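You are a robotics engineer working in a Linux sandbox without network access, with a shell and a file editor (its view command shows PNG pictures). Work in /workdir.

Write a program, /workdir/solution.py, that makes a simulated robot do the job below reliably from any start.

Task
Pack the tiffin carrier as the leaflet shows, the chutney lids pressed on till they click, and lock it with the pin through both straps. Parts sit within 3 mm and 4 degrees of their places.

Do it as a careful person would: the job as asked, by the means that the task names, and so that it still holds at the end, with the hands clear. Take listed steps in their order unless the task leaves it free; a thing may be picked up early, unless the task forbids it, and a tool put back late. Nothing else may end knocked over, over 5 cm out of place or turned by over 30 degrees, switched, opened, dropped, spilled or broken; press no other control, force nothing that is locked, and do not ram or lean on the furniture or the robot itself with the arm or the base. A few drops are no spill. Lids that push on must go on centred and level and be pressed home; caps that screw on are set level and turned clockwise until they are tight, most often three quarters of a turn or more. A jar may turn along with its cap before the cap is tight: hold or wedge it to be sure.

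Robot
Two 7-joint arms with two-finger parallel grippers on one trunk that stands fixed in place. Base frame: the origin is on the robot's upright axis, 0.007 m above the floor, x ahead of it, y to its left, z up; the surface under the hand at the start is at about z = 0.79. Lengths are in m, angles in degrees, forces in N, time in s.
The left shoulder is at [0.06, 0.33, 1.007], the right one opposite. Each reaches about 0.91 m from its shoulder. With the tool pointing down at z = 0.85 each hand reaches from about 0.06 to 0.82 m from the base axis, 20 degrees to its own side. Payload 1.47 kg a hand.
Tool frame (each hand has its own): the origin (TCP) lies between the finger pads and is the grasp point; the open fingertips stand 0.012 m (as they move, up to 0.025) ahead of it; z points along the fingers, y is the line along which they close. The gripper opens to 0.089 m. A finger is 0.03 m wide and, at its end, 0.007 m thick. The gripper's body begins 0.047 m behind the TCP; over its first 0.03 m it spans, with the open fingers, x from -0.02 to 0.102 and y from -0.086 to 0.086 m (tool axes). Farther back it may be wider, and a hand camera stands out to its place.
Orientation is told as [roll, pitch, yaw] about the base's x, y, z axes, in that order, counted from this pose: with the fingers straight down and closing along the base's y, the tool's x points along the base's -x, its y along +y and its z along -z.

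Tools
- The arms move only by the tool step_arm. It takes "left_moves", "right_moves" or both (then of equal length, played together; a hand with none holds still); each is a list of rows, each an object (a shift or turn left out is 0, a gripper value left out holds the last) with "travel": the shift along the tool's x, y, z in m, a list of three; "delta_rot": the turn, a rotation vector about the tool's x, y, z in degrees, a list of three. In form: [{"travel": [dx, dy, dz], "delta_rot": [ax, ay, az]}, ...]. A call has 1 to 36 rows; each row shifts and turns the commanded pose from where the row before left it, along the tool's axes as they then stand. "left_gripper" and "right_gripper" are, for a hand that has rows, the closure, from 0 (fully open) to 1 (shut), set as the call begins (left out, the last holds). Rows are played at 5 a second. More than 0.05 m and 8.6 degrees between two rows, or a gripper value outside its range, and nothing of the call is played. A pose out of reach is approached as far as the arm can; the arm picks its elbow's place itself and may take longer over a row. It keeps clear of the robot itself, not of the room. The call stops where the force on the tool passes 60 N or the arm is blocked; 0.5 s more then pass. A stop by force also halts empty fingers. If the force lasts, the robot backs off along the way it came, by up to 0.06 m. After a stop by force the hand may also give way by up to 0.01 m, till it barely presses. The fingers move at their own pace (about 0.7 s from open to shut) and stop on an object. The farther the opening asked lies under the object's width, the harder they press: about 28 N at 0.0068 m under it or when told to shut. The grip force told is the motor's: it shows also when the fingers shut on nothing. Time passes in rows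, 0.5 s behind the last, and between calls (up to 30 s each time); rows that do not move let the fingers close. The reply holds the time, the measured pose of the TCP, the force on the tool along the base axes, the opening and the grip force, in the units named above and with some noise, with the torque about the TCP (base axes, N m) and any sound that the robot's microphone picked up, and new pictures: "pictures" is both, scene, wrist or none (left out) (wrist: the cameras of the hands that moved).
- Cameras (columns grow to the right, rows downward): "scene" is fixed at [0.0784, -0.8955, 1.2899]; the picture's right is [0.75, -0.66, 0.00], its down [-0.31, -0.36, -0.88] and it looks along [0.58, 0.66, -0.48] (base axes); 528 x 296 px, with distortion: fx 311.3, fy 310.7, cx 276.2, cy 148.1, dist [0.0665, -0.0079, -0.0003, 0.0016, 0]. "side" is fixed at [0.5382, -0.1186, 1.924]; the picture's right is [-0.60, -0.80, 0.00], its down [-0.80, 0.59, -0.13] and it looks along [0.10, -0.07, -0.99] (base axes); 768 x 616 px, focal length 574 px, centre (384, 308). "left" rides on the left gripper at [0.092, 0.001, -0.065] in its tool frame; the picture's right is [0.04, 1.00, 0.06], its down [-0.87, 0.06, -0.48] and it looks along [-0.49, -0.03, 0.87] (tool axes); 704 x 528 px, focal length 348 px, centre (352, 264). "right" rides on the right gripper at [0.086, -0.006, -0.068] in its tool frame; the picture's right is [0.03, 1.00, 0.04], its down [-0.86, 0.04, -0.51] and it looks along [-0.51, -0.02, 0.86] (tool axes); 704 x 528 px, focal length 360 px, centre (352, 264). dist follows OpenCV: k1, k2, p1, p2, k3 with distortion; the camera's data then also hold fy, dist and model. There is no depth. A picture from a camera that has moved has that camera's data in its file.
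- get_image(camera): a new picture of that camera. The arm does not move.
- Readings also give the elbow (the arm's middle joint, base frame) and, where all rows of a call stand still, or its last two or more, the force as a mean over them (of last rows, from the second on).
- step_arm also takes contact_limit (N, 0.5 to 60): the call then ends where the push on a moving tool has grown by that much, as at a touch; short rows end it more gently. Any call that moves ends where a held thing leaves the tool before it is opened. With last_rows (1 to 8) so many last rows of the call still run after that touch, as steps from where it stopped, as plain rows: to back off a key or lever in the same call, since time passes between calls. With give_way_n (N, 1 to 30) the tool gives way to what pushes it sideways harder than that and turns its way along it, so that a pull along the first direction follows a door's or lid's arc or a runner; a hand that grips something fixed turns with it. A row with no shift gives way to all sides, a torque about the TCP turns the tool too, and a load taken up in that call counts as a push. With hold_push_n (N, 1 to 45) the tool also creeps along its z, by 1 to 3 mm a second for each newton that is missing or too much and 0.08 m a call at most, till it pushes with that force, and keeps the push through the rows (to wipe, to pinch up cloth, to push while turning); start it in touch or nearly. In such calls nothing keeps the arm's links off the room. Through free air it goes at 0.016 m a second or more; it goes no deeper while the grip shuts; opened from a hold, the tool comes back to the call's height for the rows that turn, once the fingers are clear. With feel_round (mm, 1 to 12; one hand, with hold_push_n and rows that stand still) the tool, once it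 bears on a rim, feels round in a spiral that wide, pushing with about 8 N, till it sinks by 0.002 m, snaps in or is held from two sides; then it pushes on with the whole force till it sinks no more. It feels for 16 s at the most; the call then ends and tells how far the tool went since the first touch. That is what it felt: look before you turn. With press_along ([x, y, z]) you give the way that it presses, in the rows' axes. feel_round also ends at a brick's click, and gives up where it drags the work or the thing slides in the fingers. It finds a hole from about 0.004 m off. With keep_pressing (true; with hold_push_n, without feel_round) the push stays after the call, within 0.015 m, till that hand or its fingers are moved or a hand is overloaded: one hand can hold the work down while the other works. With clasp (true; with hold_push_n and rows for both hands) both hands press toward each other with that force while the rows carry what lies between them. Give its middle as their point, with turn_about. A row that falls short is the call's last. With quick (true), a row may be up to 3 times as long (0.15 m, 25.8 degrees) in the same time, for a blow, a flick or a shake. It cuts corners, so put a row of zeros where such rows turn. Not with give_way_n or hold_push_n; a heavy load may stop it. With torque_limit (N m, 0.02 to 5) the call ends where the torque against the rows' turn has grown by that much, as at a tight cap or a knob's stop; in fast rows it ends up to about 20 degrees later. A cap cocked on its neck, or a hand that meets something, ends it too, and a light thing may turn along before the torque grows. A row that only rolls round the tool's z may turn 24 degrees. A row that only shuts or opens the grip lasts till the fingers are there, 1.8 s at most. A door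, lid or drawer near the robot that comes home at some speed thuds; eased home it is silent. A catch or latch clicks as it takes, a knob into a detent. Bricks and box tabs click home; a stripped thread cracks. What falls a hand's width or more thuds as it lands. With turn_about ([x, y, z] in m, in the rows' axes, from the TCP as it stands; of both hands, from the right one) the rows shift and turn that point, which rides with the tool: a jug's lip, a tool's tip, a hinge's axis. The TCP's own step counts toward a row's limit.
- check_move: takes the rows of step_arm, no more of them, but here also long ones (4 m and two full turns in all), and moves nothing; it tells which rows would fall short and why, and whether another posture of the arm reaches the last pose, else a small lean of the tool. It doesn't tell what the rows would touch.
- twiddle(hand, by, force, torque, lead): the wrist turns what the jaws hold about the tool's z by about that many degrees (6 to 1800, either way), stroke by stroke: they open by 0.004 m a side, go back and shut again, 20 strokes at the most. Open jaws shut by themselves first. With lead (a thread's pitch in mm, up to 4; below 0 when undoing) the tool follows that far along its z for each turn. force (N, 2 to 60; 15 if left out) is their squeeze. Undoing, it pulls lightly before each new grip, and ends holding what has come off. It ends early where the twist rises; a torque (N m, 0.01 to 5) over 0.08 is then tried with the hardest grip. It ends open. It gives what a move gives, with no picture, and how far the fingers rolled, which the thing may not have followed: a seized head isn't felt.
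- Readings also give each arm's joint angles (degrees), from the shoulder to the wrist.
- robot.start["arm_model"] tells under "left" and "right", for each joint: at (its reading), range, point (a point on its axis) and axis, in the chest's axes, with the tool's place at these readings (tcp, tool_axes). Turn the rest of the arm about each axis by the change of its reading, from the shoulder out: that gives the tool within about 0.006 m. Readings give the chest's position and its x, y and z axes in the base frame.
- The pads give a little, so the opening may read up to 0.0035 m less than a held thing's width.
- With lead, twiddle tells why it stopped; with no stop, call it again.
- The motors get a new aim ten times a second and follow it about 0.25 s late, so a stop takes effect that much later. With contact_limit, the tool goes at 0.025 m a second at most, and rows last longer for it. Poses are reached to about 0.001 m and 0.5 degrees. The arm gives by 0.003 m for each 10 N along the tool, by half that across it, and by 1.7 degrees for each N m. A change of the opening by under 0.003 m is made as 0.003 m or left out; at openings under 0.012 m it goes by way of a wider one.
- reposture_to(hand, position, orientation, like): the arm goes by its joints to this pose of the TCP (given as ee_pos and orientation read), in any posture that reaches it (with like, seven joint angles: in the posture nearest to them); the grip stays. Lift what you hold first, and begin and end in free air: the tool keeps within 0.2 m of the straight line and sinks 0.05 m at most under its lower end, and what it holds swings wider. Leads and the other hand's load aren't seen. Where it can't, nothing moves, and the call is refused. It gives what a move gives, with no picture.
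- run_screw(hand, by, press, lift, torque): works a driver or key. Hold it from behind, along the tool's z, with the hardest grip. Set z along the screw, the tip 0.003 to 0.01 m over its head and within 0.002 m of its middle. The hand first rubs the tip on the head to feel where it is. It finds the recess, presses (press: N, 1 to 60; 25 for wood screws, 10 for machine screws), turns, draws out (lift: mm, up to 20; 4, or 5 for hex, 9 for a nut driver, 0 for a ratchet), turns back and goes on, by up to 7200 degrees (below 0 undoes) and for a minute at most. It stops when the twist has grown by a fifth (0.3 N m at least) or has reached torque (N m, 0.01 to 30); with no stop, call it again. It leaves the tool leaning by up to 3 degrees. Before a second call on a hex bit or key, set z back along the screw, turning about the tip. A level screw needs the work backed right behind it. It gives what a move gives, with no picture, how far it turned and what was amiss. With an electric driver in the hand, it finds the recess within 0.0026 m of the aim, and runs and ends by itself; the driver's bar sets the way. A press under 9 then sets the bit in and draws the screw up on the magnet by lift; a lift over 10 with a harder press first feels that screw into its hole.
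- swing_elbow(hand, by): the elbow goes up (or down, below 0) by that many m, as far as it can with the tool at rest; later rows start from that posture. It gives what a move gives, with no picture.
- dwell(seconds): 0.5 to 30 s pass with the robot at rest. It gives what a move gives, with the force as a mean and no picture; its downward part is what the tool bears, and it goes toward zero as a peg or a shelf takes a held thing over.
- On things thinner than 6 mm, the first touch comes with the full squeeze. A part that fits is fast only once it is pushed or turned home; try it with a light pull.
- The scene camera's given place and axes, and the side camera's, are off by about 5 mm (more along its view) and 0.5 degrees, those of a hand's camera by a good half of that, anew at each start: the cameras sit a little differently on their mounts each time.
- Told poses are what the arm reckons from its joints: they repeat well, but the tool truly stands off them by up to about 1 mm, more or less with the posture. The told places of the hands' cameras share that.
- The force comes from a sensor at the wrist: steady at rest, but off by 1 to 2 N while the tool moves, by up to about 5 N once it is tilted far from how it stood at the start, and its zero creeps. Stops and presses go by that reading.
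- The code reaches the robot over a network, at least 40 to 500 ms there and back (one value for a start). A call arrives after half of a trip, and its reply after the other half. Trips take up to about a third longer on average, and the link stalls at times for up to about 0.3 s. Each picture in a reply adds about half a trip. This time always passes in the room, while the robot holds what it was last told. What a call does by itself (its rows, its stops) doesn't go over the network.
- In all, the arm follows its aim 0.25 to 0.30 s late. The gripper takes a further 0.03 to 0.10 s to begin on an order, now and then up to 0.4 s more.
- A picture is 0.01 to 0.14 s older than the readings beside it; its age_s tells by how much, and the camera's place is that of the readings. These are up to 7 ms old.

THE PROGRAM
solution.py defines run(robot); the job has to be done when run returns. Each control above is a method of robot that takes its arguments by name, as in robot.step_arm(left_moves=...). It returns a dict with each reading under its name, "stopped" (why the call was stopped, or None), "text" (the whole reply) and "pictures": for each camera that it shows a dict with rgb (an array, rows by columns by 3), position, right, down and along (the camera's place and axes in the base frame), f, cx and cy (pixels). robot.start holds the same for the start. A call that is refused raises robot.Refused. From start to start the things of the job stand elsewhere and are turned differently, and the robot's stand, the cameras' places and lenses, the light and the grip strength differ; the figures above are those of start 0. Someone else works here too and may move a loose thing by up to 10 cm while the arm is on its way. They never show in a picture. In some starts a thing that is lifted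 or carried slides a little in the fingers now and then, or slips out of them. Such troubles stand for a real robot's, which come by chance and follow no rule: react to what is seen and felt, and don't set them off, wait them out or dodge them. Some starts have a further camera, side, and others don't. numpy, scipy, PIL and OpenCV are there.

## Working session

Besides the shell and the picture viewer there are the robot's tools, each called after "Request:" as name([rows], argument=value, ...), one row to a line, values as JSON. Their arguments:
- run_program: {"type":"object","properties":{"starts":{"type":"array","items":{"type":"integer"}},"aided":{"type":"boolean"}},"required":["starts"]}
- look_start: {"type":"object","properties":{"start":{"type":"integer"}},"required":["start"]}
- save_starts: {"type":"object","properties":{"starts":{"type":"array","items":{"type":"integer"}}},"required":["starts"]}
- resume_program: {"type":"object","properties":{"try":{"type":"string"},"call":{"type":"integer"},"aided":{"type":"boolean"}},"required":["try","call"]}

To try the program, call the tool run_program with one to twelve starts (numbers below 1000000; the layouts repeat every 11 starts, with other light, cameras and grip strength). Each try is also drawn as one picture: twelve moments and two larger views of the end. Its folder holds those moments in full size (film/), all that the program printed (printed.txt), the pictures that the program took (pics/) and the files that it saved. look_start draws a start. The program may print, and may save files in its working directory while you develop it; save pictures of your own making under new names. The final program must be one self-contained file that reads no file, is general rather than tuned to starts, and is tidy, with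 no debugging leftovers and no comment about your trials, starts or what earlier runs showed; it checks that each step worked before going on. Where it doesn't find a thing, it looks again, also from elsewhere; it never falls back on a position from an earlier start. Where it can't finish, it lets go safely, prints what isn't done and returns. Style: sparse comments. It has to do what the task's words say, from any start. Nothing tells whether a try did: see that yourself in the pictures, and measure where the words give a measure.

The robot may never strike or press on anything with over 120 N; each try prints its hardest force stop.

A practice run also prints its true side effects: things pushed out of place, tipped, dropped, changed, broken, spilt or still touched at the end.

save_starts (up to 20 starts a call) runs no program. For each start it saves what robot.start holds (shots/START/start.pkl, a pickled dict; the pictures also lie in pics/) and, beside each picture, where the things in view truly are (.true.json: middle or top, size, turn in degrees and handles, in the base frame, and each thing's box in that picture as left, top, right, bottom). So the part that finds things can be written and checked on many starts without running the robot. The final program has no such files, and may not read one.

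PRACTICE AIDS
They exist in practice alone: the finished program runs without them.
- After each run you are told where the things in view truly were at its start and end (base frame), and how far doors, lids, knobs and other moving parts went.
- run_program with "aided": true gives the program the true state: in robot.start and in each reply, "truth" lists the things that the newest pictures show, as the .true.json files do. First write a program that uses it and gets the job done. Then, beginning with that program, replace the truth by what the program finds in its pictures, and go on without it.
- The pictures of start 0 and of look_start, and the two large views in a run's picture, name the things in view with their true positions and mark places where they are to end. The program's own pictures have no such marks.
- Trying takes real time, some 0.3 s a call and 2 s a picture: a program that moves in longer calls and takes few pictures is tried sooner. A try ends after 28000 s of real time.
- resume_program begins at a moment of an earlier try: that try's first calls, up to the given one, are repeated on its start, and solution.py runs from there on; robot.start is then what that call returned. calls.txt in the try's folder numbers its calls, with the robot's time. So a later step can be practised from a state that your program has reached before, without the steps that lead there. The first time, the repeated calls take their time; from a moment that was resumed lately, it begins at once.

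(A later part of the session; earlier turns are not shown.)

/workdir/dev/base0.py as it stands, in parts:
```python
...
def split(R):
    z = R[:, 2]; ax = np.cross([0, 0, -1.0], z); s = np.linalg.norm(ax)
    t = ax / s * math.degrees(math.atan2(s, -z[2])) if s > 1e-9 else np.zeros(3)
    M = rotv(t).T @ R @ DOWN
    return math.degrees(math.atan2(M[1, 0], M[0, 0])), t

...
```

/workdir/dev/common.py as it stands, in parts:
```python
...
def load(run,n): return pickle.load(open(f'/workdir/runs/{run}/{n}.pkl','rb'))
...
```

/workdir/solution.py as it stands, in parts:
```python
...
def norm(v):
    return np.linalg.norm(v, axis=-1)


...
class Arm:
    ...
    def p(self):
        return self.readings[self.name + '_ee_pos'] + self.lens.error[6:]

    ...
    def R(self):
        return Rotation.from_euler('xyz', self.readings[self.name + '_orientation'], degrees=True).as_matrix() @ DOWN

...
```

```bash
cd /workdir && cat dev/check.py; python dev/check.py 039; python dev/check.py 036; python dev/check.py 029;  python - <<'E'
import json,glob
for f in sorted(glob.glob('/workdir/shots/*/pics/*scene.true.json'))[:12]:
    T=json.load(open(f)); T=T if isinstance(T,list) else T.get('things',T)
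    print(f.split('/')[3],[{k:u[k] for k in u if k not in('box','name')} for u in T if 'pin' in u['name']])
E
```

```text
# end state of aided runs, from the truth of the last pictures
exec(open('/workdir/dev/common.py').read())
def errors(T):
    by=collections.defaultdict(list)
    for u in T: by[u['name']].append(u)
    f=by['tiffin frame'][0]; s=f['size'][0]/.128; fr=Thing('frame',np.r_[f['centre'][:2],f['foot_top_z'][0]],s,f['yaw'])
    loc=lambda u: fr.local(np.array(u['centre']))
    near=lambda n:[u for u in by[n] if norm(loc(u)[:2])<60]
    tins=sorted(near('tiffin tin'),key=lambda u:u['centre'][2]); out=[]
    def e(u,pl,par=None):
        a=min(norm((loc(u)-q)[:2]) for q in pl)*s; b=a if par is None else min(norm((loc(u)-loc(par)-q)[:2]) for q in pl)*s
        return ('%.1f'%a if par is None else '%.1f/%.1f'%(a,b))+'!'*int(max(a,b)>2.5)+('T%d!'%u['tilt'] if u['tilt']>2 else '')
    out+=['tin']+[e(u,[0*X]) for u in tins]+['idli']+[e(u,IDLI_PLACES,tins[0]) for u in near('idli')]
    pots=near('tomato chutney pot')+near('mint chutney pot')
    out+=['pot']+[e(u,[POT_PLACES['red pot' if 'tomato' in u['name'] else 'green pot']],tins[-1]) for u in pots]
    out+=['cap']+['%.1f'%h+'!'*int(h>11.3) for h in [loc(u)[2]-loc(pots[0])[2] for u in near('chutney pot lid')]]
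    for u in near('tiffin lid'): out+=['lid',e(u,[0*X]),'%.0f°'%wrap(u['yaw']-f['yaw'],180),'z%.1f'%loc(u)[2]]
    for u in near('locking pin'): out+=['pin',e(u,[8.2*X]),str(((loc(u)-[8.2,0,95.8])*s).round(1))]
    return ' '.join(out)
if __name__=='__main__':
  for run in sorted(r.split('/')[-1] for a in sys.argv[1:] for r in glob.glob(f'/workdir/runs/{a}*')):
    for f in sorted(glob.glob(f'/workdir/runs/{run}/v[0-9]*.pkl'))[::-1]:
        T=pickle.load(open(f,'rb'))['truth']
        if any(u['name']=='tiffin frame' for u in T): break
    print(run[:4]+run[9:],errors(T))
039_24 tin 1.0 0.0 idli 0.9/0.4 0.7/1.4 1.4/0.4 pot 1.1/1.1 0.1/0.1 cap 9.8 9.8 lid 0.0 0° z108.3
039_26 tin 1.0 1.4 idli 2.2/1.2 0.3/0.8 0.8/0.8 pot 1.1/2.0 1.5/1.1 cap 10.1 10.1 lid 1.0 0° z108.8 pin 2.1T13! [ 1.1  1.8 -0.8]
039_29 tin 1.0 1.0 idli 2.0/1.2 0.9/1.2 1.2/0.7 pot 0.2/1.2 1.5/1.0 cap 9.4 9.4 lid 1.0 0° z108.2 pin 1.0T4! [ 0.3  1.  -0.8]
039_312 tin 1.0 1.4 idli 0.8/1.8 1.7/2.3 0.4/0.6 pot 1.4/0.0 0.0/1.4 cap 10.1 10.1 lid 1.0 0° z108.8 pin 1.0T4! [-1.  -0.  -0.8]
039_32 tin 1.4 1.0T3! idli 2.9/1.6! 5.8/4.7! 4.4/4.4! pot cap
039_35 tin 0.0 1.0 idli 0.7/0.7 0.7/0.7 0.4/0.4 pot 0.1/1.1 1.5/1.0 cap 9.8 9.8 lid 0.0 0° z109.3 pin 0.7T5! [ 0.7 -0.   0.7]
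036_203 tin 1.0 1.4 idli 0.8/0.5 1.7/1.5 1.3/1.9 pot 1.8/0.8 0.6/0.9 cap 9.9 9.9 lid 1.0 -1° z109.1 pin 1.3T5! [-1.3 -0.1  0.5]
036_204 tin 1.0 0.0 idli 0.9/1.5 1.4/1.1 0.8/1.8 pot 0.7/0.7 1.2/1.2 cap 10.1 10.1 lid 0.0 -1° z108.9 pin 1.3T32! [ 0.9  1.  -0.1]
036_205 tin 1.0 0.0 idli 0.9/0.3 2.0/1.2 1.0/1.2 pot 0.2/0.2 0.8/0.8 cap 9.4 9.4 lid 1.4 1° z108.2 pin 2.0T9! [ 0.3  2.  -0.8]
036_206 tin 1.0 1.4 idli 0.8/1.4 1.3/0.3 1.9/1.8 pot 0.5/1.8 1.1/1.5 cap 10.6 10.6 lid 0.0 0° z108.4 pin 0.1T4! [-0.1 -0.   0.5]
036_207 tin 1.0 0.0 idli 0.8/0.3 0.3/1.2 2.2/1.7 pot 1.1/1.1 0.5/0.5 cap 10.1 10.1 lid 0.0 0° z108.8 pin 1.5T14! [-1.   1.1 -0.8]
036_210 tin 1.0 0.0 idli 1.1/0.1 0.6/0.9 0.8/0.6 pot 1.0/1.0 1.7/1.7 cap 9.8 9.8 lid 0.0 0° z109.4 pin 0.6T4! [ 0.6 -0.2 -0. ]
029_79 tin 1.0 0.0 idli 0.7/1.7 1.5/0.9 0.7/0.8 pot 1.0/1.0 1.2/1.2 cap 9.8 9.8 lid 0.0 -1° z109.3 pin 0.4T5! [-0.3 -0.1  0.7]
029_80 tin 1.0 0.0 idli 1.4/1.2 1.0/0.3 2.3/1.4 pot 1.3/1.3 1.5/1.5 cap 10.0 10.0 lid 0.0 0° z108.9 pin 1.5T5! [1.1 1.  0.7]
029_81 tin 1.0 0.0 idli 2.0/1.4 0.9/0.8 1.2/0.6 pot 0.0/0.0 0.0/0.0 cap 10.1 10.1 lid 0.0 0° z108.8 pin 0.0T13! [ 0.  -0.  -0.8]
029_82 tin 1.0 1.0 idli 1.1/0.6 1.4/1.8 1.2/0.2 pot 0.7/0.3 1.3/0.3 cap 9.9 9.9 lid 0.0 1° z109.1 pin 1.0T5! [-0.3 -1.   0.5]
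029_83 tin 1.0 1.0 idli 0.9/0.1 2.1/1.9 0.2/0.8 pot 0.3/1.3 1.2/2.0 cap 10.1 10.1 lid 1.0 0° z108.9 pin 0.1T5! [-0.1 -0.  -0.1]
029_84 tin 0.0 1.0 idli 1.2/1.2 0.3/0.3 0.3/0.3 pot 1.8/2.1 1.0/0.2 cap 9.4 9.4 lid 1.4 0° z108.2 pin 2.1T13! [-0.7  2.  -0.8]
029_85 tin 0.0 0.0 idli 0.8/0.8 0.3/0.3 0.8/0.8 pot 0.5/0.5 1.8/1.8 cap 10.6 10.6 lid 1.0 0° z108.4 pin 1.4T4! [ 0.9 -1.   0.5]
029_86 tin 1.0 1.0 idli 0.9/0.3 1.5/1.3 0.6/0.8 pot 0.5/0.5 1.1/1.8 cap 10.1 10.1 lid 1.0 -1° z108.8 pin 1.0T4! [ 1.  -0.2 -0.8]
029_87 tin 1.0 1.0 idli 1.0/1.7 1.9/1.2 0.7/1.2 pot 1.0/0.0 0.0/1.0 cap 10.6 10.6 lid 1.4 1° z108.6 pin 0.3T5! [-0.3 -0.  -0.5]
029_88 tin 1.0 1.4 idli 1.0/1.9 1.3/2.3 1.0/1.9 pot 0.4/1.7 0.4/1.2 cap 10.0 10.0 lid 0.0 0° z108.7 pin 0.4T5! [ 0.4 -0.  -0.2]
029_89 tin 1.0 1.0 idli 1.4/2.2 1.4/0.9 1.0/2.0 pot 1.0/0.3 0.3/1.0 cap 10.1 10.1 lid 1.4 0° z108.9 pin 1.0T5! [-0.1  1.  -0.1]
029_90 tin 1.0 0.0 idli 2.0/1.6 2.3/1.4 2.6/1.6! pot 1.0/1.0 0.1/0.1 cap 9.8 9.8 lid 1.0 -1° z108.3 pin 1.9T5! [ 1.7  1.  -0.3]
0 [{'centre': [0.699, -0.501, 0.797], 'size': [0.221, 0.017, 0.017], 'yaw': -118.0, 'tilt': 1, 'foot_top_z': [0.785, 0.808]}]
1 [{'centre': [0.673, -0.476, 0.713], 'size': [0.17, 0.013, 0.013], 'yaw': -105.0, 'tilt': 1, 'foot_top_z': [0.705, 0.722]}]
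10 [{'centre': [0.727, -0.406, 0.697], 'size': [0.193, 0.015, 0.015], 'yaw': -73.0, 'tilt': 1, 'foot_top_z': [0.687, 0.706]}]
11 [{'centre': [0.699, -0.501, 0.797], 'size': [0.221, 0.017, 0.017], 'yaw': -118.0, 'tilt': 1, 'foot_top_z': [0.785, 0.808]}]
12 [{'centre': [0.673, -0.476, 0.713], 'size': [0.17, 0.013, 0.013], 'yaw': -105.0, 'tilt': 1, 'foot_top_z': [0.705, 0.722]}]
13 [{'centre': [0.811, -0.101, 0.702], 'size': [0.173, 0.013, 0.013], 'yaw': -96.0, 'tilt': 1, 'foot_top_z': [0.693, 0.711]}]
14 [{'centre': [0.708, -0.471, 0.787], 'size': [0.205, 0.016, 0.016], 'yaw': -145.0, 'tilt': 1, 'foot_top_z': [0.776, 0.797]}]
15 [{'centre': [0.725, -0.43, 0.714], 'size': [0.187, 0.014, 0.014], 'yaw': -58.0, 'tilt': 1, 'foot_top_z': [0.705, 0.724]}]
16 [{'centre': [0.789, -0.339, 0.711], 'size': [0.172, 0.013, 0.013], 'yaw': -124.0, 'tilt': 1, 'foot_top_z': [0.703, 0.72]}]
17 [{'centre': [0.746, -0.346, 0.703], 'size': [0.17, 0.013, 0.013], 'yaw': -117.0, 'tilt': 1, 'foot_top_z': [0.695, 0.712]}]
18 [{'centre': [0.728, -0.267, 0.762], 'size': [0.181, 0.014, 0.014], 'yaw': -62.0, 'tilt': 1, 'foot_top_z': [0.753, 0.771]}]
19 [{'centre': [0.775, -0.273, 0.802], 'size': [0.21, 0.016, 0.016], 'yaw': -126.0, 'tilt': 1, 'foot_top_z': [0.792, 0.813]}]
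```

View /workdir/runs/040_start32/film.png

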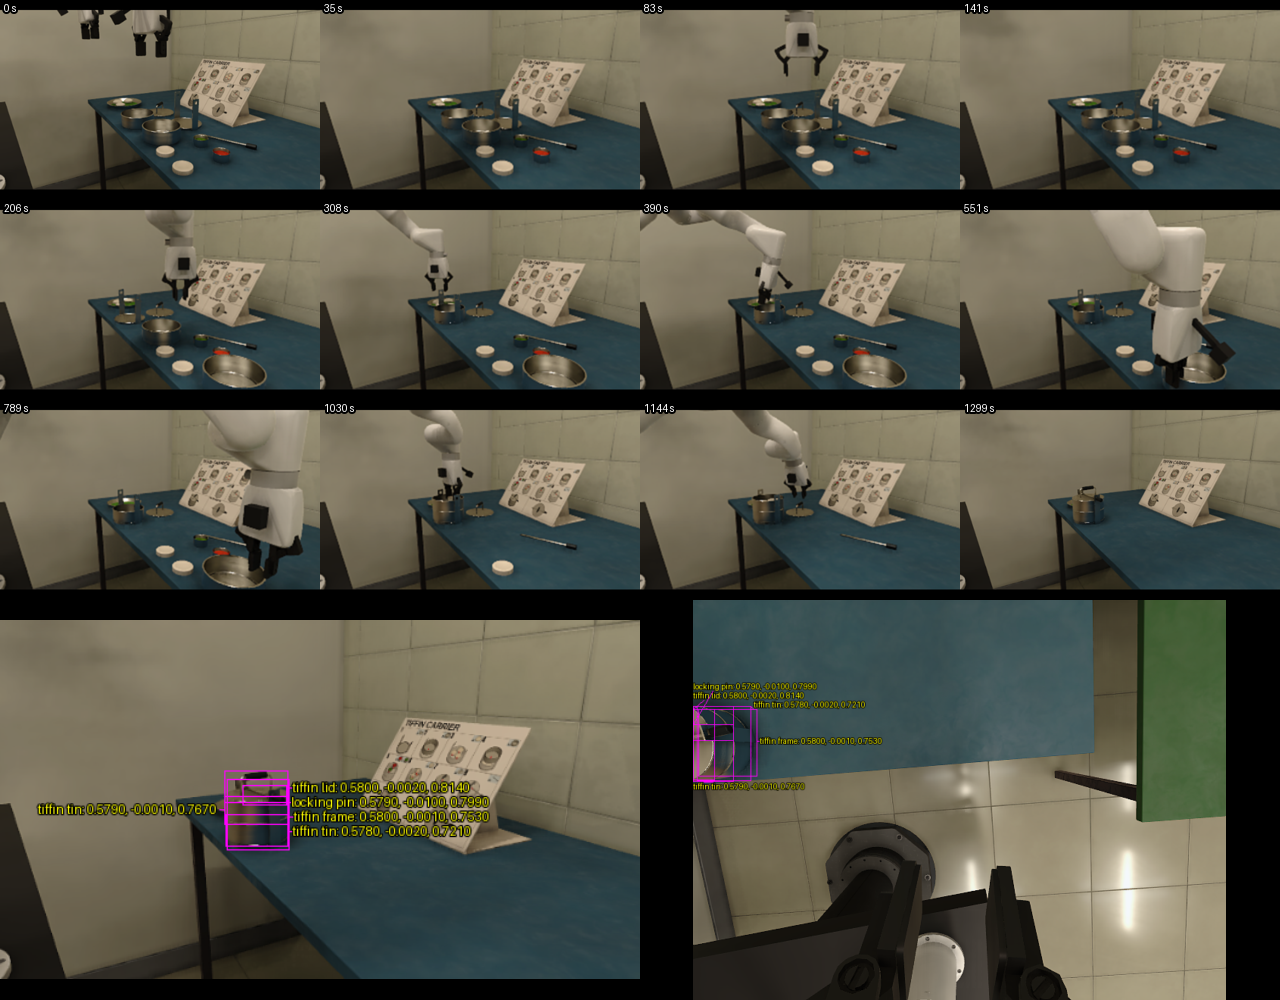

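```bash
cd /workdir && cat src/[a-h]_*.py > solution.py && python -m pyflakes solution.py; python -m py_compile solution.py && grep -nE "open\(|pickle|truth|LOG|print\(" solution.py; md5sum solution.py; wc solution.py; awk 'length>132' solution.py | wc -l; cp solution.py dev/cand_041.py; rm -rf dev/src_041; cp -r src dev/src_041
```

```text
1919:            print('Snag:', snag)
1923:        print('The hands could not be taken clear:', snag)
1924:    print('Not done: ' + ', '.join(name for name, _ in to_do) if to_do else 'The carrier is packed and locked.')
6c13e08ff0feef3d9e20e5f65e9731c5  solution.py
 1924 12648 97389 solution.py
1
python3.13: No module named pyflakes
```

Request:
run_program(starts=[401,402,403,404,405,406,407,408,409,410,411,412])

```text
start 401: the program ran to its end; ended at 927 s after 436 calls; force stops 0; side effects: none; picture: runs/041_start401/film.png
truly, at the start (base frame, m): tiffin frame middle [0.741, -0.159, 0.762], turned -117.0 degrees; tiffin tin middle [0.612, 0.008, 0.729], turned 159.0 degrees; tiffin tin middle [0.604, -0.183, 0.729], turned -160.0 degrees; idli middle [0.756, 0.255, 0.72], turned 164.0 degrees; idli middle [0.69, 0.275, 0.72], turned 163.0 degrees; idli middle [0.683, 0.215, 0.72], turned 13.0 degrees; mint chutney pot middle [0.663, -0.266, 0.718], turned -179.0 degrees; tomato chutney pot middle [0.637, -0.416, 0.718], turned 178.0 degrees; tiffin lid middle [0.82, 0.052, 0.729], turned -102.0 degrees; locking pin middle [0.789, -0.339, 0.711], turned -124.0 degrees; chutney pot lid middle [0.609, -0.311, 0.711], turned 144.0 degrees; chutney pot lid middle [0.552, -0.423, 0.711], turned 157.0 degrees; steel idli dish middle [0.711, 0.241, 0.716], turned -179.0 degrees
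truly, at the end (base frame, m): tiffin frame middle [0.61, 0.0, 0.762], turned -90.0 degrees; tiffin tin middle [0.61, -0.001, 0.774], turned 138.0 degrees; tiffin tin middle [0.61, -0.001, 0.733], turned -20.0 degrees; idli middle [0.597, -0.025, 0.724], turned 29.0 degrees; idli middle [0.597, 0.024, 0.724], turned 168.0 degrees; idli middle [0.638, -0.001, 0.724], turned 133.0 degrees; mint chutney pot middle [0.584, 0.0, 0.767], turned 130.0 degrees; tomato chutney pot middle [0.637, 0.0, 0.767], turned 168.0 degrees; tiffin lid middle [0.611, 0.0, 0.816], turned -89.0 degrees; locking pin middle [0.61, -0.009, 0.803], turned -90.0 degrees; chutney pot lid middle [0.637, 0.0, 0.777], turned 145.0 degrees; chutney pot lid middle [0.584, 0.0, 0.777], turned 158.0 degrees
Snag: the pot slipped in the fingers
Snag: the cap slipped in the fingers
The carrier is packed and locked.

start 402: the program ran to its end; ended at 832 s after 388 calls; force stops 0; side effects: none; picture: runs/041_start402/film.png
truly, at the start (base frame, m): tiffin frame middle [0.755, -0.191, 0.753], turned -112.0 degrees; tiffin tin middle [0.596, 0.001, 0.72], turned 178.0 degrees; tiffin tin middle [0.57, -0.218, 0.72], turned -179.0 degrees; idli middle [0.693, 0.196, 0.711], turned 54.0 degrees; idli middle [0.643, 0.234, 0.711], turned 10.0 degrees; idli middle [0.612, 0.185, 0.711], turned 51.0 degrees; mint chutney pot middle [0.592, -0.477, 0.71], turned 156.0 degrees; tomato chutney pot middle [0.609, -0.349, 0.71], turned -174.0 degrees; tiffin lid middle [0.758, 0.026, 0.721], turned -88.0 degrees; locking pin middle [0.746, -0.346, 0.703], turned -117.0 degrees; chutney pot lid middle [0.504, -0.377, 0.703], turned 165.0 degrees; chutney pot lid middle [0.5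, -0.483, 0.703], turned 150.0 degrees; steel idli dish middle [0.652, 0.2, 0.707], turned 160.0 degrees
truly, at the end (base frame, m): tiffin frame middle [0.59, 0.0, 0.753], turned -90.0 degrees; tiffin tin middle [0.589, -0.001, 0.765], turned 120.0 degrees; tiffin tin middle [0.591, 0.0, 0.725], turned -169.0 degrees; idli middle [0.577, 0.024, 0.716], turned 174.0 degrees; idli middle [0.577, -0.024, 0.716], turned -35.0 degrees; idli middle [0.618, 0.0, 0.716], turned -159.0 degrees; mint chutney pot middle [0.563, 0.0, 0.758], turned 157.0 degrees; tomato chutney pot middle [0.616, -0.001, 0.758], turned -173.0 degrees; tiffin lid middle [0.591, 0.0, 0.806], turned -90.0 degrees; locking pin middle [0.591, -0.009, 0.793], turned -90.0 degrees; chutney pot lid middle [0.616, -0.001, 0.768], turned 134.0 degrees; chutney pot lid middle [0.563, 0.0, 0.768], turned 150.0 degrees
The carrier is packed and locked.

start 403: the program ran to its end; ended at 1066 s after 456 calls; force stops 0; side effects: none; picture: runs/041_start403/film.png
truly, at the start (base frame, m): tiffin frame middle [0.767, -0.07, 0.815], turned -79.0 degrees; tiffin tin middle [0.74, 0.128, 0.78], turned -171.0 degrees; tiffin tin middle [0.604, -0.125, 0.78], turned -162.0 degrees; idli middle [0.683, 0.372, 0.771], turned 49.0 degrees; idli middle [0.64, 0.415, 0.771], turned -89.0 degrees; idli middle [0.62, 0.35, 0.771], turned 86.0 degrees; mint chutney pot middle [0.647, -0.303, 0.769], turned 175.0 degrees; tomato chutney pot middle [0.636, -0.237, 0.769], turned -175.0 degrees; tiffin lid middle [0.559, 0.03, 0.781], turned -95.0 degrees; locking pin middle [0.728, -0.267, 0.762], turned -62.0 degrees; chutney pot lid middle [0.536, -0.251, 0.762], turned -169.0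 degrees; chutney pot lid middle [0.646, -0.368, 0.762], turned 149.0 degrees; steel idli dish middle [0.645, 0.368, 0.767], turned 163.0 degrees
truly, at the end (base frame, m): tiffin frame middle [0.571, 0.02, 0.815], turned -90.0 degrees; tiffin tin middle [0.572, 0.02, 0.828], turned 168.0 degrees; tiffin tin middle [0.572, 0.019, 0.785], turned -172.0 degrees; idli middle [0.557, 0.044, 0.776], turned -176.0 degrees; idli middle [0.557, -0.006, 0.776], turned 56.0 degrees; idli middle [0.601, 0.019, 0.776], turned -139.0 degrees; mint chutney pot middle [0.543, 0.02, 0.821], turned 114.0 degrees; tomato chutney pot middle [0.6, 0.02, 0.821], turned -126.0 degrees; tiffin lid middle [0.572, 0.02, 0.872], turned -90.0 degrees; locking pin middle [0.572, 0.011, 0.858], turned -90.0 degrees; chutney pot lid middle [0.6, 0.02, 0.831], turned -169.0 degrees; chutney pot lid middle [0.543, 0.02, 0.831], turned 148.0 degrees
The carrier is packed and locked.

start 404: the program ran to its end; ended at 869 s after 381 calls; force stops 0; side effects: none; picture: runs/041_start404/film.png
truly, at the start (base frame, m): tiffin frame middle [0.778, -0.014, 0.864], turned -102.0 degrees; tiffin tin middle [0.574, 0.039, 0.823], turned 174.0 degrees; tiffin tin middle [0.593, -0.124, 0.823], turned -160.0 degrees; idli middle [0.617, 0.376, 0.812], turned 39.0 degrees; idli middle [0.556, 0.449, 0.812], turned -40.0 degrees; idli middle [0.541, 0.373, 0.812], turned 152.0 degrees; mint chutney pot middle [0.649, -0.372, 0.811], turned -175.0 degrees; tomato chutney pot middle [0.659, -0.26, 0.811], turned -178.0 degrees; tiffin lid middle [0.736, 0.177, 0.824], turned -56.0 degrees; locking pin middle [0.775, -0.273, 0.802], turned -126.0 degrees; chutney pot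 lid middle [0.541, -0.259, 0.803], turned 164.0 degrees; chutney pot lid middle [0.554, -0.4, 0.803], turned -164.0 degrees
truly, at the end (base frame, m): tiffin frame middle [0.551, 0.04, 0.864], turned -90.0 degrees; tiffin tin middle [0.551, 0.039, 0.878], turned 149.0 degrees; tiffin tin middle [0.55, 0.04, 0.829], turned -171.0 degrees; idli middle [0.534, 0.07, 0.818], turned 178.0 degrees; idli middle [0.584, 0.04, 0.818], turned -140.0 degrees; idli middle [0.534, 0.012, 0.818], turned -14.0 degrees; mint chutney pot middle [0.518, 0.04, 0.87], turned -170.0 degrees; tomato chutney pot middle [0.582, 0.039, 0.87], turned 155.0 degrees; tiffin lid middle [0.551, 0.04, 0.929], turned -90.0 degrees; locking pin middle [0.551, 0.029, 0.914], turned -90.0 degrees; chutney pot lid middle [0.582, 0.039, 0.883], turned 164.0 degrees; chutney pot lid middle [0.518, 0.04, 0.883], turned -164.0 degrees
The carrier is packed and locked.

start 405: the program ran to its end; ended at 917 s after 415 calls; force stops 0; side effects: none; picture: runs/041_start405/film.png
truly, at the start (base frame, m): tiffin frame middle [0.751, -0.21, 0.774], turned -88.0 degrees; tiffin tin middle [0.573, -0.045, 0.738], turned 165.0 degrees; tiffin tin middle [0.555, -0.228, 0.738], turned 153.0 degrees; idli middle [0.795, 0.188, 0.728], turned -155.0 degrees; idli middle [0.735, 0.226, 0.728], turned 47.0 degrees; idli middle [0.737, 0.135, 0.728], turned -96.0 degrees; mint chutney pot middle [0.576, -0.515, 0.727], turned 178.0 degrees; tomato chutney pot middle [0.493, -0.339, 0.727], turned 149.0 degrees; tiffin lid middle [0.774, -0.037, 0.739], turned -84.0 degrees; locking pin middle [0.713, -0.412, 0.719], turned -101.0 degrees; chutney pot lid middle [0.593, -0.394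, 0.72], turned -149.0 degrees; chutney pot lid middle [0.495, -0.47, 0.72], turned 129.0 degrees; steel tumbler middle [0.588, 0.165, 0.761], turned -79.0 degrees; washing-up liquid middle [0.413, -0.685, 0.821], turned -56.0 degrees
truly, at the end (base frame, m): tiffin frame middle [0.58, -0.06, 0.774], turned -90.0 degrees; tiffin tin middle [0.579, -0.06, 0.787], turned 176.0 degrees; tiffin tin middle [0.579, -0.06, 0.743], turned -156.0 degrees; idli middle [0.565, -0.086, 0.733], turned 90.0 degrees; idli middle [0.564, -0.034, 0.733], turned 72.0 degrees; idli middle [0.61, -0.06, 0.733], turned 14.0 degrees; mint chutney pot middle [0.549, -0.06, 0.78], turned 168.0 degrees; tomato chutney pot middle [0.608, -0.06, 0.78], turned 138.0 degrees; tiffin lid middle [0.579, -0.06, 0.833], turned -91.0 degrees; locking pin middle [0.579, -0.068, 0.818], turned -90.0 degrees; chutney pot lid middle [0.608, -0.06, 0.791], turned -150.0 degrees; chutney pot lid middle [0.549, -0.06, 0.791], turned 129.0 degrees
The carrier is packed and locked.

start 406: the program ran to its end; ended at 1247 s after 508 calls; force stops 0; side effects: none; picture: runs/041_start406/film.png
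truly, at the start (base frame, m): tiffin frame middle [0.734, -0.198, 0.753], turned -102.0 degrees; tiffin tin middle [0.578, -0.077, 0.716], turned 156.0 degrees; tiffin tin middle [0.571, -0.25, 0.716], turned -173.0 degrees; idli middle [0.716, 0.253, 0.706], turned -74.0 degrees; idli middle [0.656, 0.265, 0.706], turned -41.0 degrees; idli middle [0.64, 0.199, 0.706], turned -3.0 degrees; mint chutney pot middle [0.641, -0.371, 0.704], turned 148.0 degrees; tomato chutney pot middle [0.616, -0.472, 0.704], turned 158.0 degrees; tiffin lid middle [0.746, -0.004, 0.717], turned -60.0 degrees; locking pin middle [0.727, -0.406, 0.697], turned -73.0 degrees; chutney pot lid middle [0.514, -0.345, 0.697], turned 151.0 degrees; chutney pot lid middle [0.494, -0.445, 0.697], turned 150.0 degrees; steel idli dish middle [0.677, 0.226, 0.702], turned 179.0 degrees
truly, at the end (base frame, m): tiffin frame middle [0.597, -0.004, 0.753], turned -96.0 degrees; tiffin tin middle [0.597, -0.005, 0.767], turned 119.0 degrees; tiffin tin middle [0.598, -0.004, 0.721], turned -49.0 degrees; idli middle [0.58, -0.029, 0.711], turned 125.0 degrees; idli middle [0.584, 0.024, 0.711], turned -109.0 degrees; idli middle [0.63, -0.007, 0.711], turned 149.0 degrees; mint chutney pot middle [0.567, -0.001, 0.759], turned 121.0 degrees; tomato chutney pot middle [0.626, -0.007, 0.759], turned 141.0 degrees; tiffin lid middle [0.597, -0.004, 0.814], turned -96.0 degrees; locking pin middle [0.596, -0.013, 0.799], turned -95.0 degrees; chutney pot lid middle [0.626, -0.007, 0.771], turned 96.0 degrees; chutney pot lid middle [0.567, -0.001, 0.771], turned 137.0 degrees
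Snag: the idli slipped in the fingers
Snag: the fingers met something at the idli
The carrier is packed and locked.

start 407: the program ran to its end; ended at 1131 s after 408 calls; force stops 0; side effects: none; picture: runs/041_start407/film.png
truly, at the start (base frame, m): tiffin frame middle [0.745, -0.217, 0.861], turned -119.0 degrees; tiffin tin middle [0.858, -0.017, 0.819], turned 169.0 degrees; tiffin tin middle [0.539, -0.267, 0.819], turned 173.0 degrees; idli middle [0.719, 0.178, 0.807], turned -27.0 degrees; idli middle [0.656, 0.229, 0.807], turned 150.0 degrees; idli middle [0.652, 0.135, 0.807], turned -97.0 degrees; mint chutney pot middle [0.585, -0.477, 0.805], turned 160.0 degrees; tomato chutney pot middle [0.541, -0.573, 0.805], turned -157.0 degrees; tiffin lid middle [0.568, -0.071, 0.82], turned -87.0 degrees; locking pin middle [0.699, -0.501, 0.797], turned -118.0 degrees; chutney pot lid middle [0.469, -0.426, 0.797], turned 149.0 degrees; chutney pot lid middle [0.433, -0.568, 0.797], turned 149.0 degrees
truly, at the end (base frame, m): tiffin frame middle [0.591, 0.001, 0.861], turned -89.0 degrees; tiffin tin middle [0.591, 0.002, 0.825], turned 167.0 degrees; tiffin tin middle [0.591, 0.0, 0.877], turned -165.0 degrees; idli middle [0.572, 0.032, 0.813], turned 114.0 degrees; idli middle [0.626, 0.001, 0.813], turned 25.0 degrees; idli middle [0.573, -0.03, 0.813], turned -91.0 degrees; mint chutney pot middle [0.556, 0.0, 0.868], turned 161.0 degrees; tomato chutney pot middle [0.625, 0.001, 0.868], turned -155.0 degrees; tiffin lid middle [0.59, 0.0, 0.931], turned -90.0 degrees; locking pin middle [0.59, -0.011, 0.914], turned -90.0 degrees; chutney pot lid middle [0.625, 0.001, 0.881], turned 150.0 degrees; chutney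 pot lid middle [0.556, 0.0, 0.881], turned 150.0 degrees
The carrier is packed and locked.

start 408: the program ran to its end; ended at 809 s after 382 calls; force stops 0; side effects: none; picture: runs/041_start408/film.png
truly, at the start (base frame, m): tiffin frame middle [0.718, -0.253, 0.763], turned -99.0 degrees; tiffin tin middle [0.583, -0.081, 0.73], turned -175.0 degrees; tiffin tin middle [0.576, -0.276, 0.73], turned -156.0 degrees; idli middle [0.752, 0.148, 0.721], turned 19.0 degrees; idli middle [0.676, 0.145, 0.721], turned -106.0 degrees; idli middle [0.704, 0.089, 0.721], turned 9.0 degrees; mint chutney pot middle [0.56, -0.548, 0.72], turned 138.0 degrees; tomato chutney pot middle [0.583, -0.438, 0.72], turned 146.0 degrees; tiffin lid middle [0.762, -0.034, 0.731], turned -87.0 degrees; locking pin middle [0.673, -0.475, 0.713], turned -105.0 degrees; chutney pot lid middle [0.526, -0.411, 0.713], turned 167.0 degrees; chutney pot lid middle [0.494, -0.481, 0.713], turned 164.0 degrees; steel idli dish middle [0.717, 0.129, 0.717], turned -178.0 degrees
truly, at the end (base frame, m): tiffin frame middle [0.613, 0.001, 0.763], turned -89.0 degrees; tiffin tin middle [0.613, 0.001, 0.775], turned -122.0 degrees; tiffin tin middle [0.612, 0.0, 0.735], turned -55.0 degrees; idli middle [0.6, -0.023, 0.726], turned -105.0 degrees; idli middle [0.599, 0.024, 0.726], turned -129.0 degrees; idli middle [0.64, 0.001, 0.726], turned 110.0 degrees; mint chutney pot middle [0.587, 0.001, 0.768], turned -161.0 degrees; tomato chutney pot middle [0.641, 0.001, 0.768], turned 177.0 degrees; tiffin lid middle [0.613, 0.001, 0.816], turned -89.0 degrees; locking pin middle [0.614, -0.008, 0.803], turned -89.0 degrees; chutney pot lid middle [0.641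, 0.001, 0.778], turned 128.0 degrees; chutney pot lid middle [0.587, 0.001, 0.778], turned 165.0 degrees
The carrier is packed and locked.

start 409: the program ran to its end; ended at 1425 s after 582 calls; force stops 0; side effects: none; picture: runs/041_start409/film.png
truly, at the start (base frame, m): tiffin frame middle [0.733, 0.103, 0.753], turned -94.0 degrees; tiffin tin middle [0.679, 0.257, 0.719], turned -177.0 degrees; tiffin tin middle [0.591, 0.018, 0.719], turned -178.0 degrees; idli middle [0.59, 0.466, 0.71], turned 164.0 degrees; idli middle [0.522, 0.495, 0.71], turned 107.0 degrees; idli middle [0.542, 0.437, 0.71], turned 75.0 degrees; mint chutney pot middle [0.721, -0.067, 0.709], turned -162.0 degrees; tomato chutney pot middle [0.704, -0.192, 0.709], turned -152.0 degrees; tiffin lid middle [0.55, 0.173, 0.72], turned -38.0 degrees; locking pin middle [0.811, -0.101, 0.702], turned -96.0 degrees; chutney pot lid middle [0.637, -0.116, 0.702], turned 174.0 degrees; chutney pot lid middle [0.634, -0.214, 0.702], turned -148.0 degrees; steel idli dish middle [0.564, 0.47, 0.706], turned 177.0 degrees; washing-up liquid middle [0.451, 0.629, 0.803], turned -46.0 degrees; leaflet middle [0.919, 0.287, 0.828], turned -72.0 degrees
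truly, at the end (base frame, m): tiffin frame middle [0.6, 0.0, 0.752], turned -90.0 degrees; tiffin tin middle [0.599, -0.001, 0.724], turned 142.0 degrees; tiffin tin middle [0.601, 0.0, 0.764], turned 160.0 degrees; idli middle [0.586, 0.025, 0.715], turned -73.0 degrees; idli middle [0.587, -0.025, 0.715], turned -164.0 degrees; idli middle [0.627, -0.001, 0.715], turned -171.0 degrees; mint chutney pot middle [0.573, 0.0, 0.758], turned -9.0 degrees; tomato chutney pot middle [0.628, 0.0, 0.758], turned 178.0 degrees; tiffin lid middle [0.6, 0.0, 0.807], turned -90.0 degrees; locking pin middle [0.601, -0.009, 0.794], turned -90.0 degrees; chutney pot lid middle [0.628, 0.0, 0.768], turned 14.0 degrees; chutney pot lid middle [0.573, 0.0, 0.768], turned 134.0 degrees
Snag: something is under the frame
Snag: the cap slipped in the fingers
Snag: the lid slipped in the fingers
The carrier is packed and locked.

start 410: the program ran to its end; ended at 987 s after 409 calls; force stops 0; side effects: none; picture: runs/041_start410/film.png
truly, at the start (base frame, m): tiffin frame middle [0.71, -0.216, 0.847], turned -95.0 degrees; tiffin tin middle [0.563, -0.045, 0.807], turned 160.0 degrees; tiffin tin middle [0.75, -0.053, 0.807], turned 155.0 degrees; idli middle [0.686, 0.21, 0.797], turned 124.0 degrees; idli middle [0.625, 0.263, 0.797], turned -81.0 degrees; idli middle [0.622, 0.19, 0.797], turned 80.0 degrees; mint chutney pot middle [0.595, -0.438, 0.795], turned 145.0 degrees; tomato chutney pot middle [0.552, -0.563, 0.795], turned -160.0 degrees; tiffin lid middle [0.516, -0.23, 0.808], turned -67.0 degrees; locking pin middle [0.708, -0.471, 0.787], turned -145.0 degrees; chutney pot lid middle [0.484, -0.358, 0.787], turned -161.0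 degrees; chutney pot lid middle [0.464, -0.476, 0.787], turned 139.0 degrees; steel idli dish middle [0.649, 0.211, 0.792], turned 172.0 degrees; steel tumbler middle [0.838, 0.156, 0.832], turned 110.0 degrees
truly, at the end (base frame, m): tiffin frame middle [0.591, 0.001, 0.847], turned -89.0 degrees; tiffin tin middle [0.591, 0.001, 0.861], turned 162.0 degrees; tiffin tin middle [0.59, 0.0, 0.813], turned 166.0 degrees; idli middle [0.574, 0.03, 0.802], turned -140.0 degrees; idli middle [0.625, 0.002, 0.802], turned 164.0 degrees; idli middle [0.575, -0.028, 0.802], turned -79.0 degrees; mint chutney pot middle [0.559, 0.0, 0.853], turned -154.0 degrees; tomato chutney pot middle [0.623, 0.002, 0.853], turned -160.0 degrees; tiffin lid middle [0.591, 0.001, 0.911], turned -89.0 degrees; locking pin middle [0.59, -0.008, 0.896], turned -89.0 degrees; chutney pot lid middle [0.623, 0.002, 0.865], turned 159.0 degrees; chutney pot lid middle [0.559, 0.0, 0.865], turned 139.0 degrees
The carrier is packed and locked.

start 411: the program ran to its end; ended at 774 s after 354 calls; force stops 0; side effects: none; picture: runs/041_start411/film.png
truly, at the start (base frame, m): tiffin frame middle [0.753, -0.176, 0.769], turned -128.0 degrees; tiffin tin middle [0.592, -0.012, 0.733], turned 169.0 degrees; tiffin tin middle [0.575, -0.239, 0.733], turned -175.0 degrees; idli middle [0.773, 0.207, 0.723], turned 17.0 degrees; idli middle [0.684, 0.241, 0.723], turned 97.0 degrees; idli middle [0.705, 0.183, 0.723], turned -104.0 degrees; mint chutney pot middle [0.61, -0.404, 0.722], turned 178.0 degrees; tomato chutney pot middle [0.627, -0.474, 0.722], turned 167.0 degrees; tiffin lid middle [0.76, 0.014, 0.734], turned -72.0 degrees; locking pin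 middle [0.725, -0.43, 0.714], turned -58.0 degrees; chutney pot lid middle [0.477, -0.396, 0.714], turned 169.0 degrees; chutney pot lid middle [0.527, -0.483, 0.714], turned 165.0 degrees; cream cleaner middle [0.484, -0.674, 0.813], turned 62.0 degrees; steel idli dish middle [0.723, 0.213, 0.719], turned -166.0 degrees
truly, at the end (base frame, m): tiffin frame middle [0.592, 0.001, 0.769], turned -89.0 degrees; tiffin tin middle [0.591, 0.001, 0.782], turned 141.0 degrees; tiffin tin middle [0.592, 0.001, 0.738], turned -114.0 degrees; idli middle [0.576, -0.026, 0.728], turned -96.0 degrees; idli middle [0.576, 0.027, 0.728], turned 83.0 degrees; idli middle [0.622, 0.002, 0.728], turned -23.0 degrees; mint chutney pot middle [0.563, 0.001, 0.775], turned -171.0 degrees; tomato chutney pot middle [0.62, 0.002, 0.775], turned -133.0 degrees; tiffin lid middle [0.591, 0.001, 0.828], turned -89.0 degrees; locking pin middle [0.593, -0.008, 0.813], turned -89.0 degrees; chutney pot lid middle [0.62, 0.002, 0.786], turned -131.0 degrees; chutney pot lid middle [0.563, 0.001, 0.786], turned 166.0 degrees
The carrier is packed and locked.

start 412: the program ran to its end; ended at 879 s after 380 calls; force stops 0; side effects: none; picture: runs/041_start412/film.png
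truly, at the start (base frame, m): tiffin frame middle [0.741, -0.159, 0.762], turned -117.0 degrees; tiffin tin middle [0.612, 0.008, 0.729], turned 159.0 degrees; tiffin tin middle [0.604, -0.183, 0.729], turned -160.0 degrees; idli middle [0.756, 0.255, 0.72], turned 164.0 degrees; idli middle [0.69, 0.275, 0.72], turned 163.0 degrees; idli middle [0.683, 0.215, 0.72], turned 13.0 degrees; mint chutney pot middle [0.663, -0.266, 0.718], turned -179.0 degrees; tomato chutney pot middle [0.637, -0.416, 0.718], turned 178.0 degrees; tiffin lid middle [0.82, 0.052, 0.729], turned -102.0 degrees; locking pin middle [0.789, -0.339, 0.711], turned -124.0 degrees; chutney pot lid middle [0.609, -0.311, 0.711], turned 144.0 degrees; chutney pot lid middle [0.552, -0.423, 0.711], turned 157.0 degrees; steel idli dish middle [0.711, 0.241, 0.716], turned -179.0 degrees
truly, at the end (base frame, m): tiffin frame middle [0.611, 0.0, 0.762], turned -90.0 degrees; tiffin tin middle [0.61, -0.001, 0.774], turned 99.0 degrees; tiffin tin middle [0.61, -0.001, 0.733], turned -20.0 degrees; idli middle [0.597, -0.024, 0.724], turned 30.0 degrees; idli middle [0.597, 0.022, 0.724], turned 169.0 degrees; idli middle [0.637, -0.001, 0.724], turned 138.0 degrees; mint chutney pot middle [0.584, -0.001, 0.767], turned 141.0 degrees; tomato chutney pot middle [0.637, 0.0, 0.767], turned 168.0 degrees; tiffin lid middle [0.61, -0.001, 0.816], turned -90.0 degrees; locking pin middle [0.611, -0.009, 0.803], turned -90.0 degrees; chutney pot lid middle [0.637, 0.0, 0.777], turned 144.0 degrees; chutney pot lid middle [0.584, -0.001, 0.777], turned 157.0 degrees
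The carrier is packed and locked.
```

```bash
cd /workdir && md5sum solution.py && cp solution.py dev/final_041.py && cat > /tmp/m2.py <<'E'
import numpy as np
S=[1.30,1.00,1.02,1.20,1.10,1.01,1.00,1.06,1.23,1.10,1.13]
# frame, tins (lower, upper), idlis, pots (green, red), lid, pin; heights: frame, lower, upper, idli, pot, cap, lid, pin
D={
401:((610,0,-90),[(610,-1),(610,-1)],[(597,-25),(597,24),(638,-1)],[(584,0),(637,0)],(611,0,-89),(610,-9,-90),(762,733,774,724,767,777,816,803)),
402:((590,0,-90),[(591,0),(589,-1)],[(577,24),(577,-24),(618,0)],[(563,0),(616,-1)],(591,0,-90),(591,-9,-90),(753,725,765,716,758,768,806,793)),
403:((571,20,-90),[(572,19),(572,20)],[(557,44),(557,-6),(601,19)],[(543,20),(600,20)],(572,20,-90),(572,11,-90),(815,785,828,776,821,831,872,858)),
404:((551,40,-90),[(550,40),(551,39)],[(534,70),(584,40),(534,12)],[(518,40),(582,39)],(551,40,-90),(551,29,-90),(864,829,878,818,870,883,929,914)),
405:((580,-60,-90),[(579,-60),(579,-60)],[(565,-86),(564,-34),(610,-60)],[(549,-60),(608,-60)],(579,-60,-91),(579,-68,-90),(774,743,787,733,780,791,833,818)),
406:((597,-4,-96),[(598,-4),(597,-5)],[(580,-29),(584,24),(630,-7)],[(567,-1),(626,-7)],(597,-4,-96),(596,-13,-95),(753,721,767,711,759,771,814,799)),
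407:((591,1,-89),[(591,2),(591,0)],[(572,32),(626,1),(573,-30)],[(556,0),(625,1)],(590,0,-90),(590,-11,-90),(861,825,877,813,868,881,931,914)),
408:((613,1,-89),[(612,0),(613,1)],[(600,-23),(599,24),(640,1)],[(587,1),(641,1)],(613,1,-89),(614,-8,-89),(763,735,775,726,768,778,816,803)),
409:((600,0,-90),[(599,-1),(601,0)],[(586,25),(587,-25),(627,-1)],[(573,0),(628,0)],(600,0,-90),(601,-9,-90),(752,724,764,715,758,768,807,794)),
410:((591,1,-89),[(590,0),(591,1)],[(574,30),(625,2),(575,-28)],[(559,0),(623,2)],(591,1,-89),(590,-8,-89),(847,813,861,802,853,865,911,896)),
411:((592,1,-89),[(592,1),(591,1)],[(576,-26),(576,27),(622,2)],[(563,1),(620,2)],(591,1,-89),(593,-8,-89),(769,738,782,728,775,786,828,813)),
412:((611,0,-90),[(610,-1),(610,-1)],[(597,-24),(597,22),(637,-1)],[(584,-1),(637,0)],(610,-1,-90),(611,-9,-90),(762,733,774,724,767,777,816,803)),
}
nom=np.array([4.5+22.25,44.6+22.25,8.1+9.85,48.2+12,48.2+17.1+5.35,85+23,95.8])-55.25
for k,(f,tins,idl,pots,lid,pin,z) in D.items():
    s=S[k%11];c=np.array(f[:2],float);a=np.radians(f[2]);R=np.array([[np.cos(a),-np.sin(a)],[np.sin(a),np.cos(a)]])
    P=lambda x,y:c+R@np.array([x,y])*s
    ip=[P(28*np.cos(t),28*np.sin(t)) for t in np.radians([90,210,330])]
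    d=lambda p,q:float(round(np.linalg.norm(np.array(p[:2])-q),1))
    e=[d(t,c) for t in tins]+[min(d(i,q) for q in ip) for i in idl]+[d(pots[0],P(0,-26.5)),d(pots[1],P(0,26.5)),d(lid,c),d(pin,P(8.2,0))]
    print(k,e,'max',max(e),'yaw',lid[2]-f[2],pin[2]-f[2],'dz',(np.array(z[1:])-z[0]-nom*s).round(1))
E
python /tmp/m2.py; grep -n -iE "thud|click|snap" runs/041_start409/calls.txt | head; cat runs/041_start409/printed.txt
```

```text
6c13e08ff0feef3d9e20e5f65e9731c5  solution.py
401 [1.0, 1.0, 1.2, 1.2, 1.0, 0.8, 0.2, 1.0, 0.7] max 1.2 yaw 1 0 dz [-0.2  0.3 -0.3  0.  -0.6  0.7  0. ]
402 [1.0, 1.4, 1.0, 1.0, 0.0, 0.5, 1.1, 1.0, 1.3] max 1.4 yaw 0 0 dz [ 0.5  0.4  0.3  0.  -0.4  0.2 -0.5]
403 [1.4, 1.0, 1.9, 0.9, 1.0, 0.1, 0.9, 1.0, 1.0] max 1.9 yaw 0 0 dz [ 0.2  0.7  0.5  0.8 -0.3  1.1  0. ]
404 [1.0, 1.0, 0.3, 1.4, 1.8, 0.4, 1.9, 0.0, 0.9] max 1.9 yaw 0 0 dz [ 0.1 -0.3 -0.1 -0.1  0.1  0.1  0.1]
405 [1.0, 1.0, 0.8, 0.9, 0.8, 1.9, 1.1, 1.0, 1.4] max 1.9 yaw -1 0 dz [ 0.4  0.2  0.   0.6  0.1  1.  -0.6]
406 [1.0, 1.0, 1.7, 0.9, 1.6, 0.3, 0.8, 0.0, 0.2] max 1.7 yaw 0 1 dz [0.2 0.9 0.1 0.4 0.6 1.4 0.2]
407 [1.0, 1.0, 0.3, 1.5, 0.9, 0.7, 0.7, 1.4, 1.8] max 1.8 yaw -1 -1 dz [ 1.1  0.9  0.5  0.6 -0.   1.4  0.3]
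408 [1.4, 0.0, 0.8, 1.1, 1.1, 0.7, 1.6, 0.0, 1.2] max 1.6 yaw 0 0 dz [ 0.5  0.4  0.3  0.  -0.4  0.2 -0.5]
409 [1.4, 1.0, 0.4, 1.3, 1.9, 0.0, 1.0, 0.0, 1.2] max 1.9 yaw 0 0 dz [1.1 0.2 1.  1.  0.3 1.2 0.6]
410 [1.4, 0.0, 0.4, 0.6, 0.5, 0.5, 0.5, 0.0, 1.4] max 1.4 yaw 0 0 dz [ 0.2  0.1 -0.2  0.1 -0.5  0.7  0.3]
411 [0.0, 1.0, 1.1, 0.4, 0.9, 0.5, 1.2, 1.0, 0.8] max 1.2 yaw 0 0 dz [ 0.4  0.2  0.   0.6  0.1  1.  -0.6]
412 [1.4, 1.4, 0.5, 2.5, 2.5, 1.0, 0.8, 1.4, 0.7] max 2.5 yaw 0 0 dz [-0.2  0.3 -0.3  0.  -0.6  0.7  0. ]
Snag: something is under the frame
Snag: the cap slipped in the fingers
Snag: the lid slipped in the fingers
The carrier is packed and locked.
```

View /workdir/runs/041_start409/film.png

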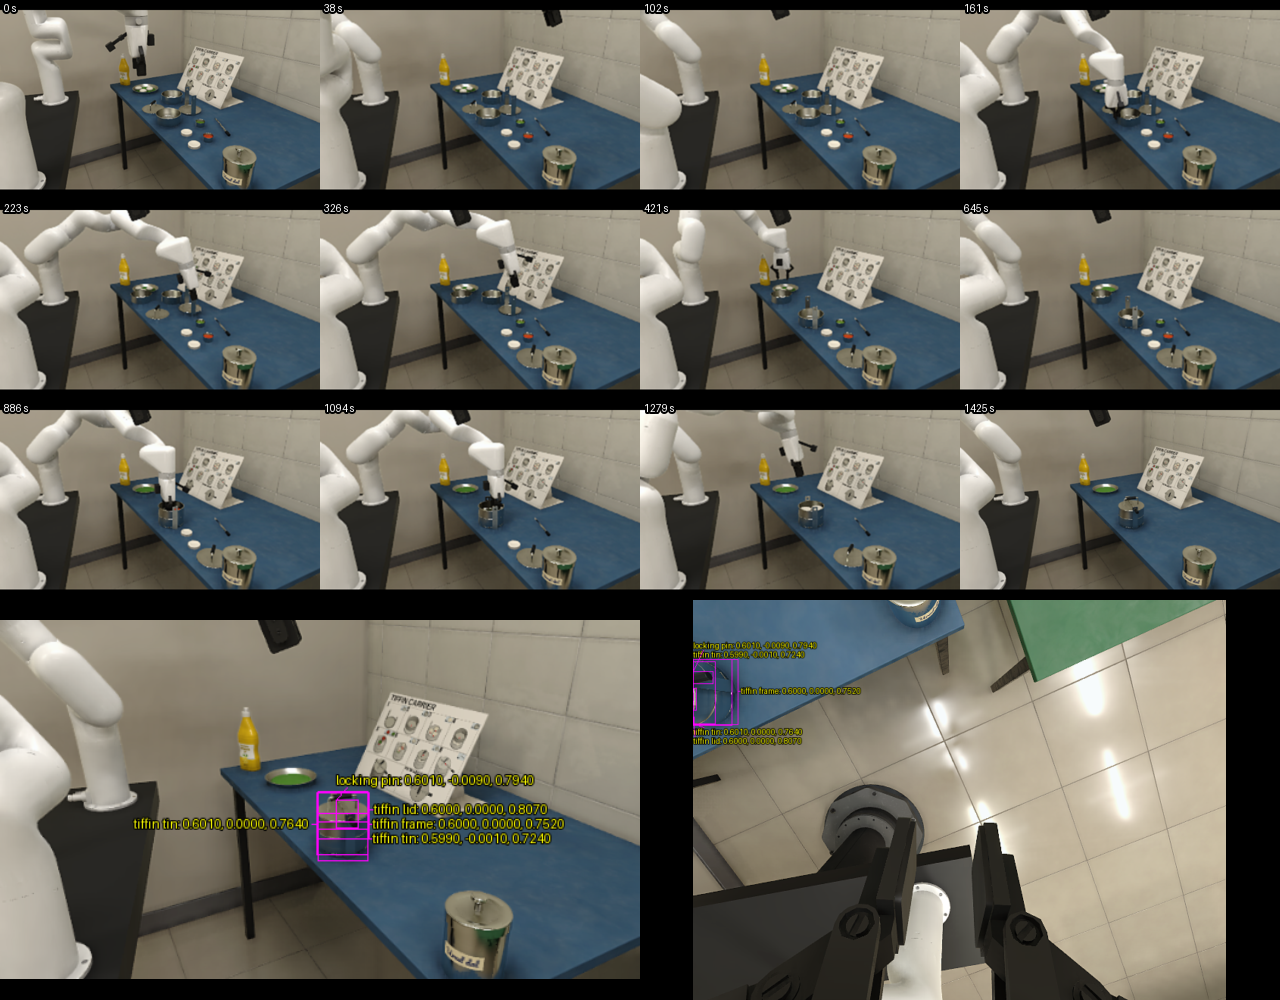

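```bash
cd /workdir && ls runs/041_start401/pics | head -8; cat > /tmp/g.py <<'E'
import cv2,glob,numpy as np
out=[]
for k in range(401,413):
    best=(0,None)
    for f in sorted(glob.glob(f'/workdir/runs/041_start{k}/pics/*.png'))[:24]:
        im=cv2.imread(f)
        if im.shape[1]!=704: continue
        g=cv2.cvtColor(im,cv2.COLOR_BGR2GRAY)
        bh=cv2.morphologyEx(g,cv2.MORPH_BLACKHAT,np.ones((5,5),np.uint8)); bright=cv2.dilate(g,np.ones((5,5),np.uint8))>120
        m=cv2.blur(((bh>22)&bright).astype(np.float32),(260,170),borderType=cv2.BORDER_CONSTANT)
        m[:85]=0;m[-85:]=0;m[:,:130]=0;m[:,-130:]=0
        y,x=np.unravel_index(m.argmax(),m.shape)
        if m.max()>best[0]: best=(m.max(),cv2.getRectSubPix(im,(330,220),(float(x),float(y))))
    out.append(cv2.resize(best[1],None,fx=1.6,fy=1.6,interpolation=cv2.INTER_CUBIC))
cv2.imwrite('/workdir/v/leaf.png',np.vstack([np.hstack(out[i:i+3]) for i in range(0,12,3)]))
E
python /tmp/g.py
```

```text
000_left.json
000_left.png
000_right.json
000_right.png
000_scene.json
000_scene.png
000_side.json
000_side.png
```

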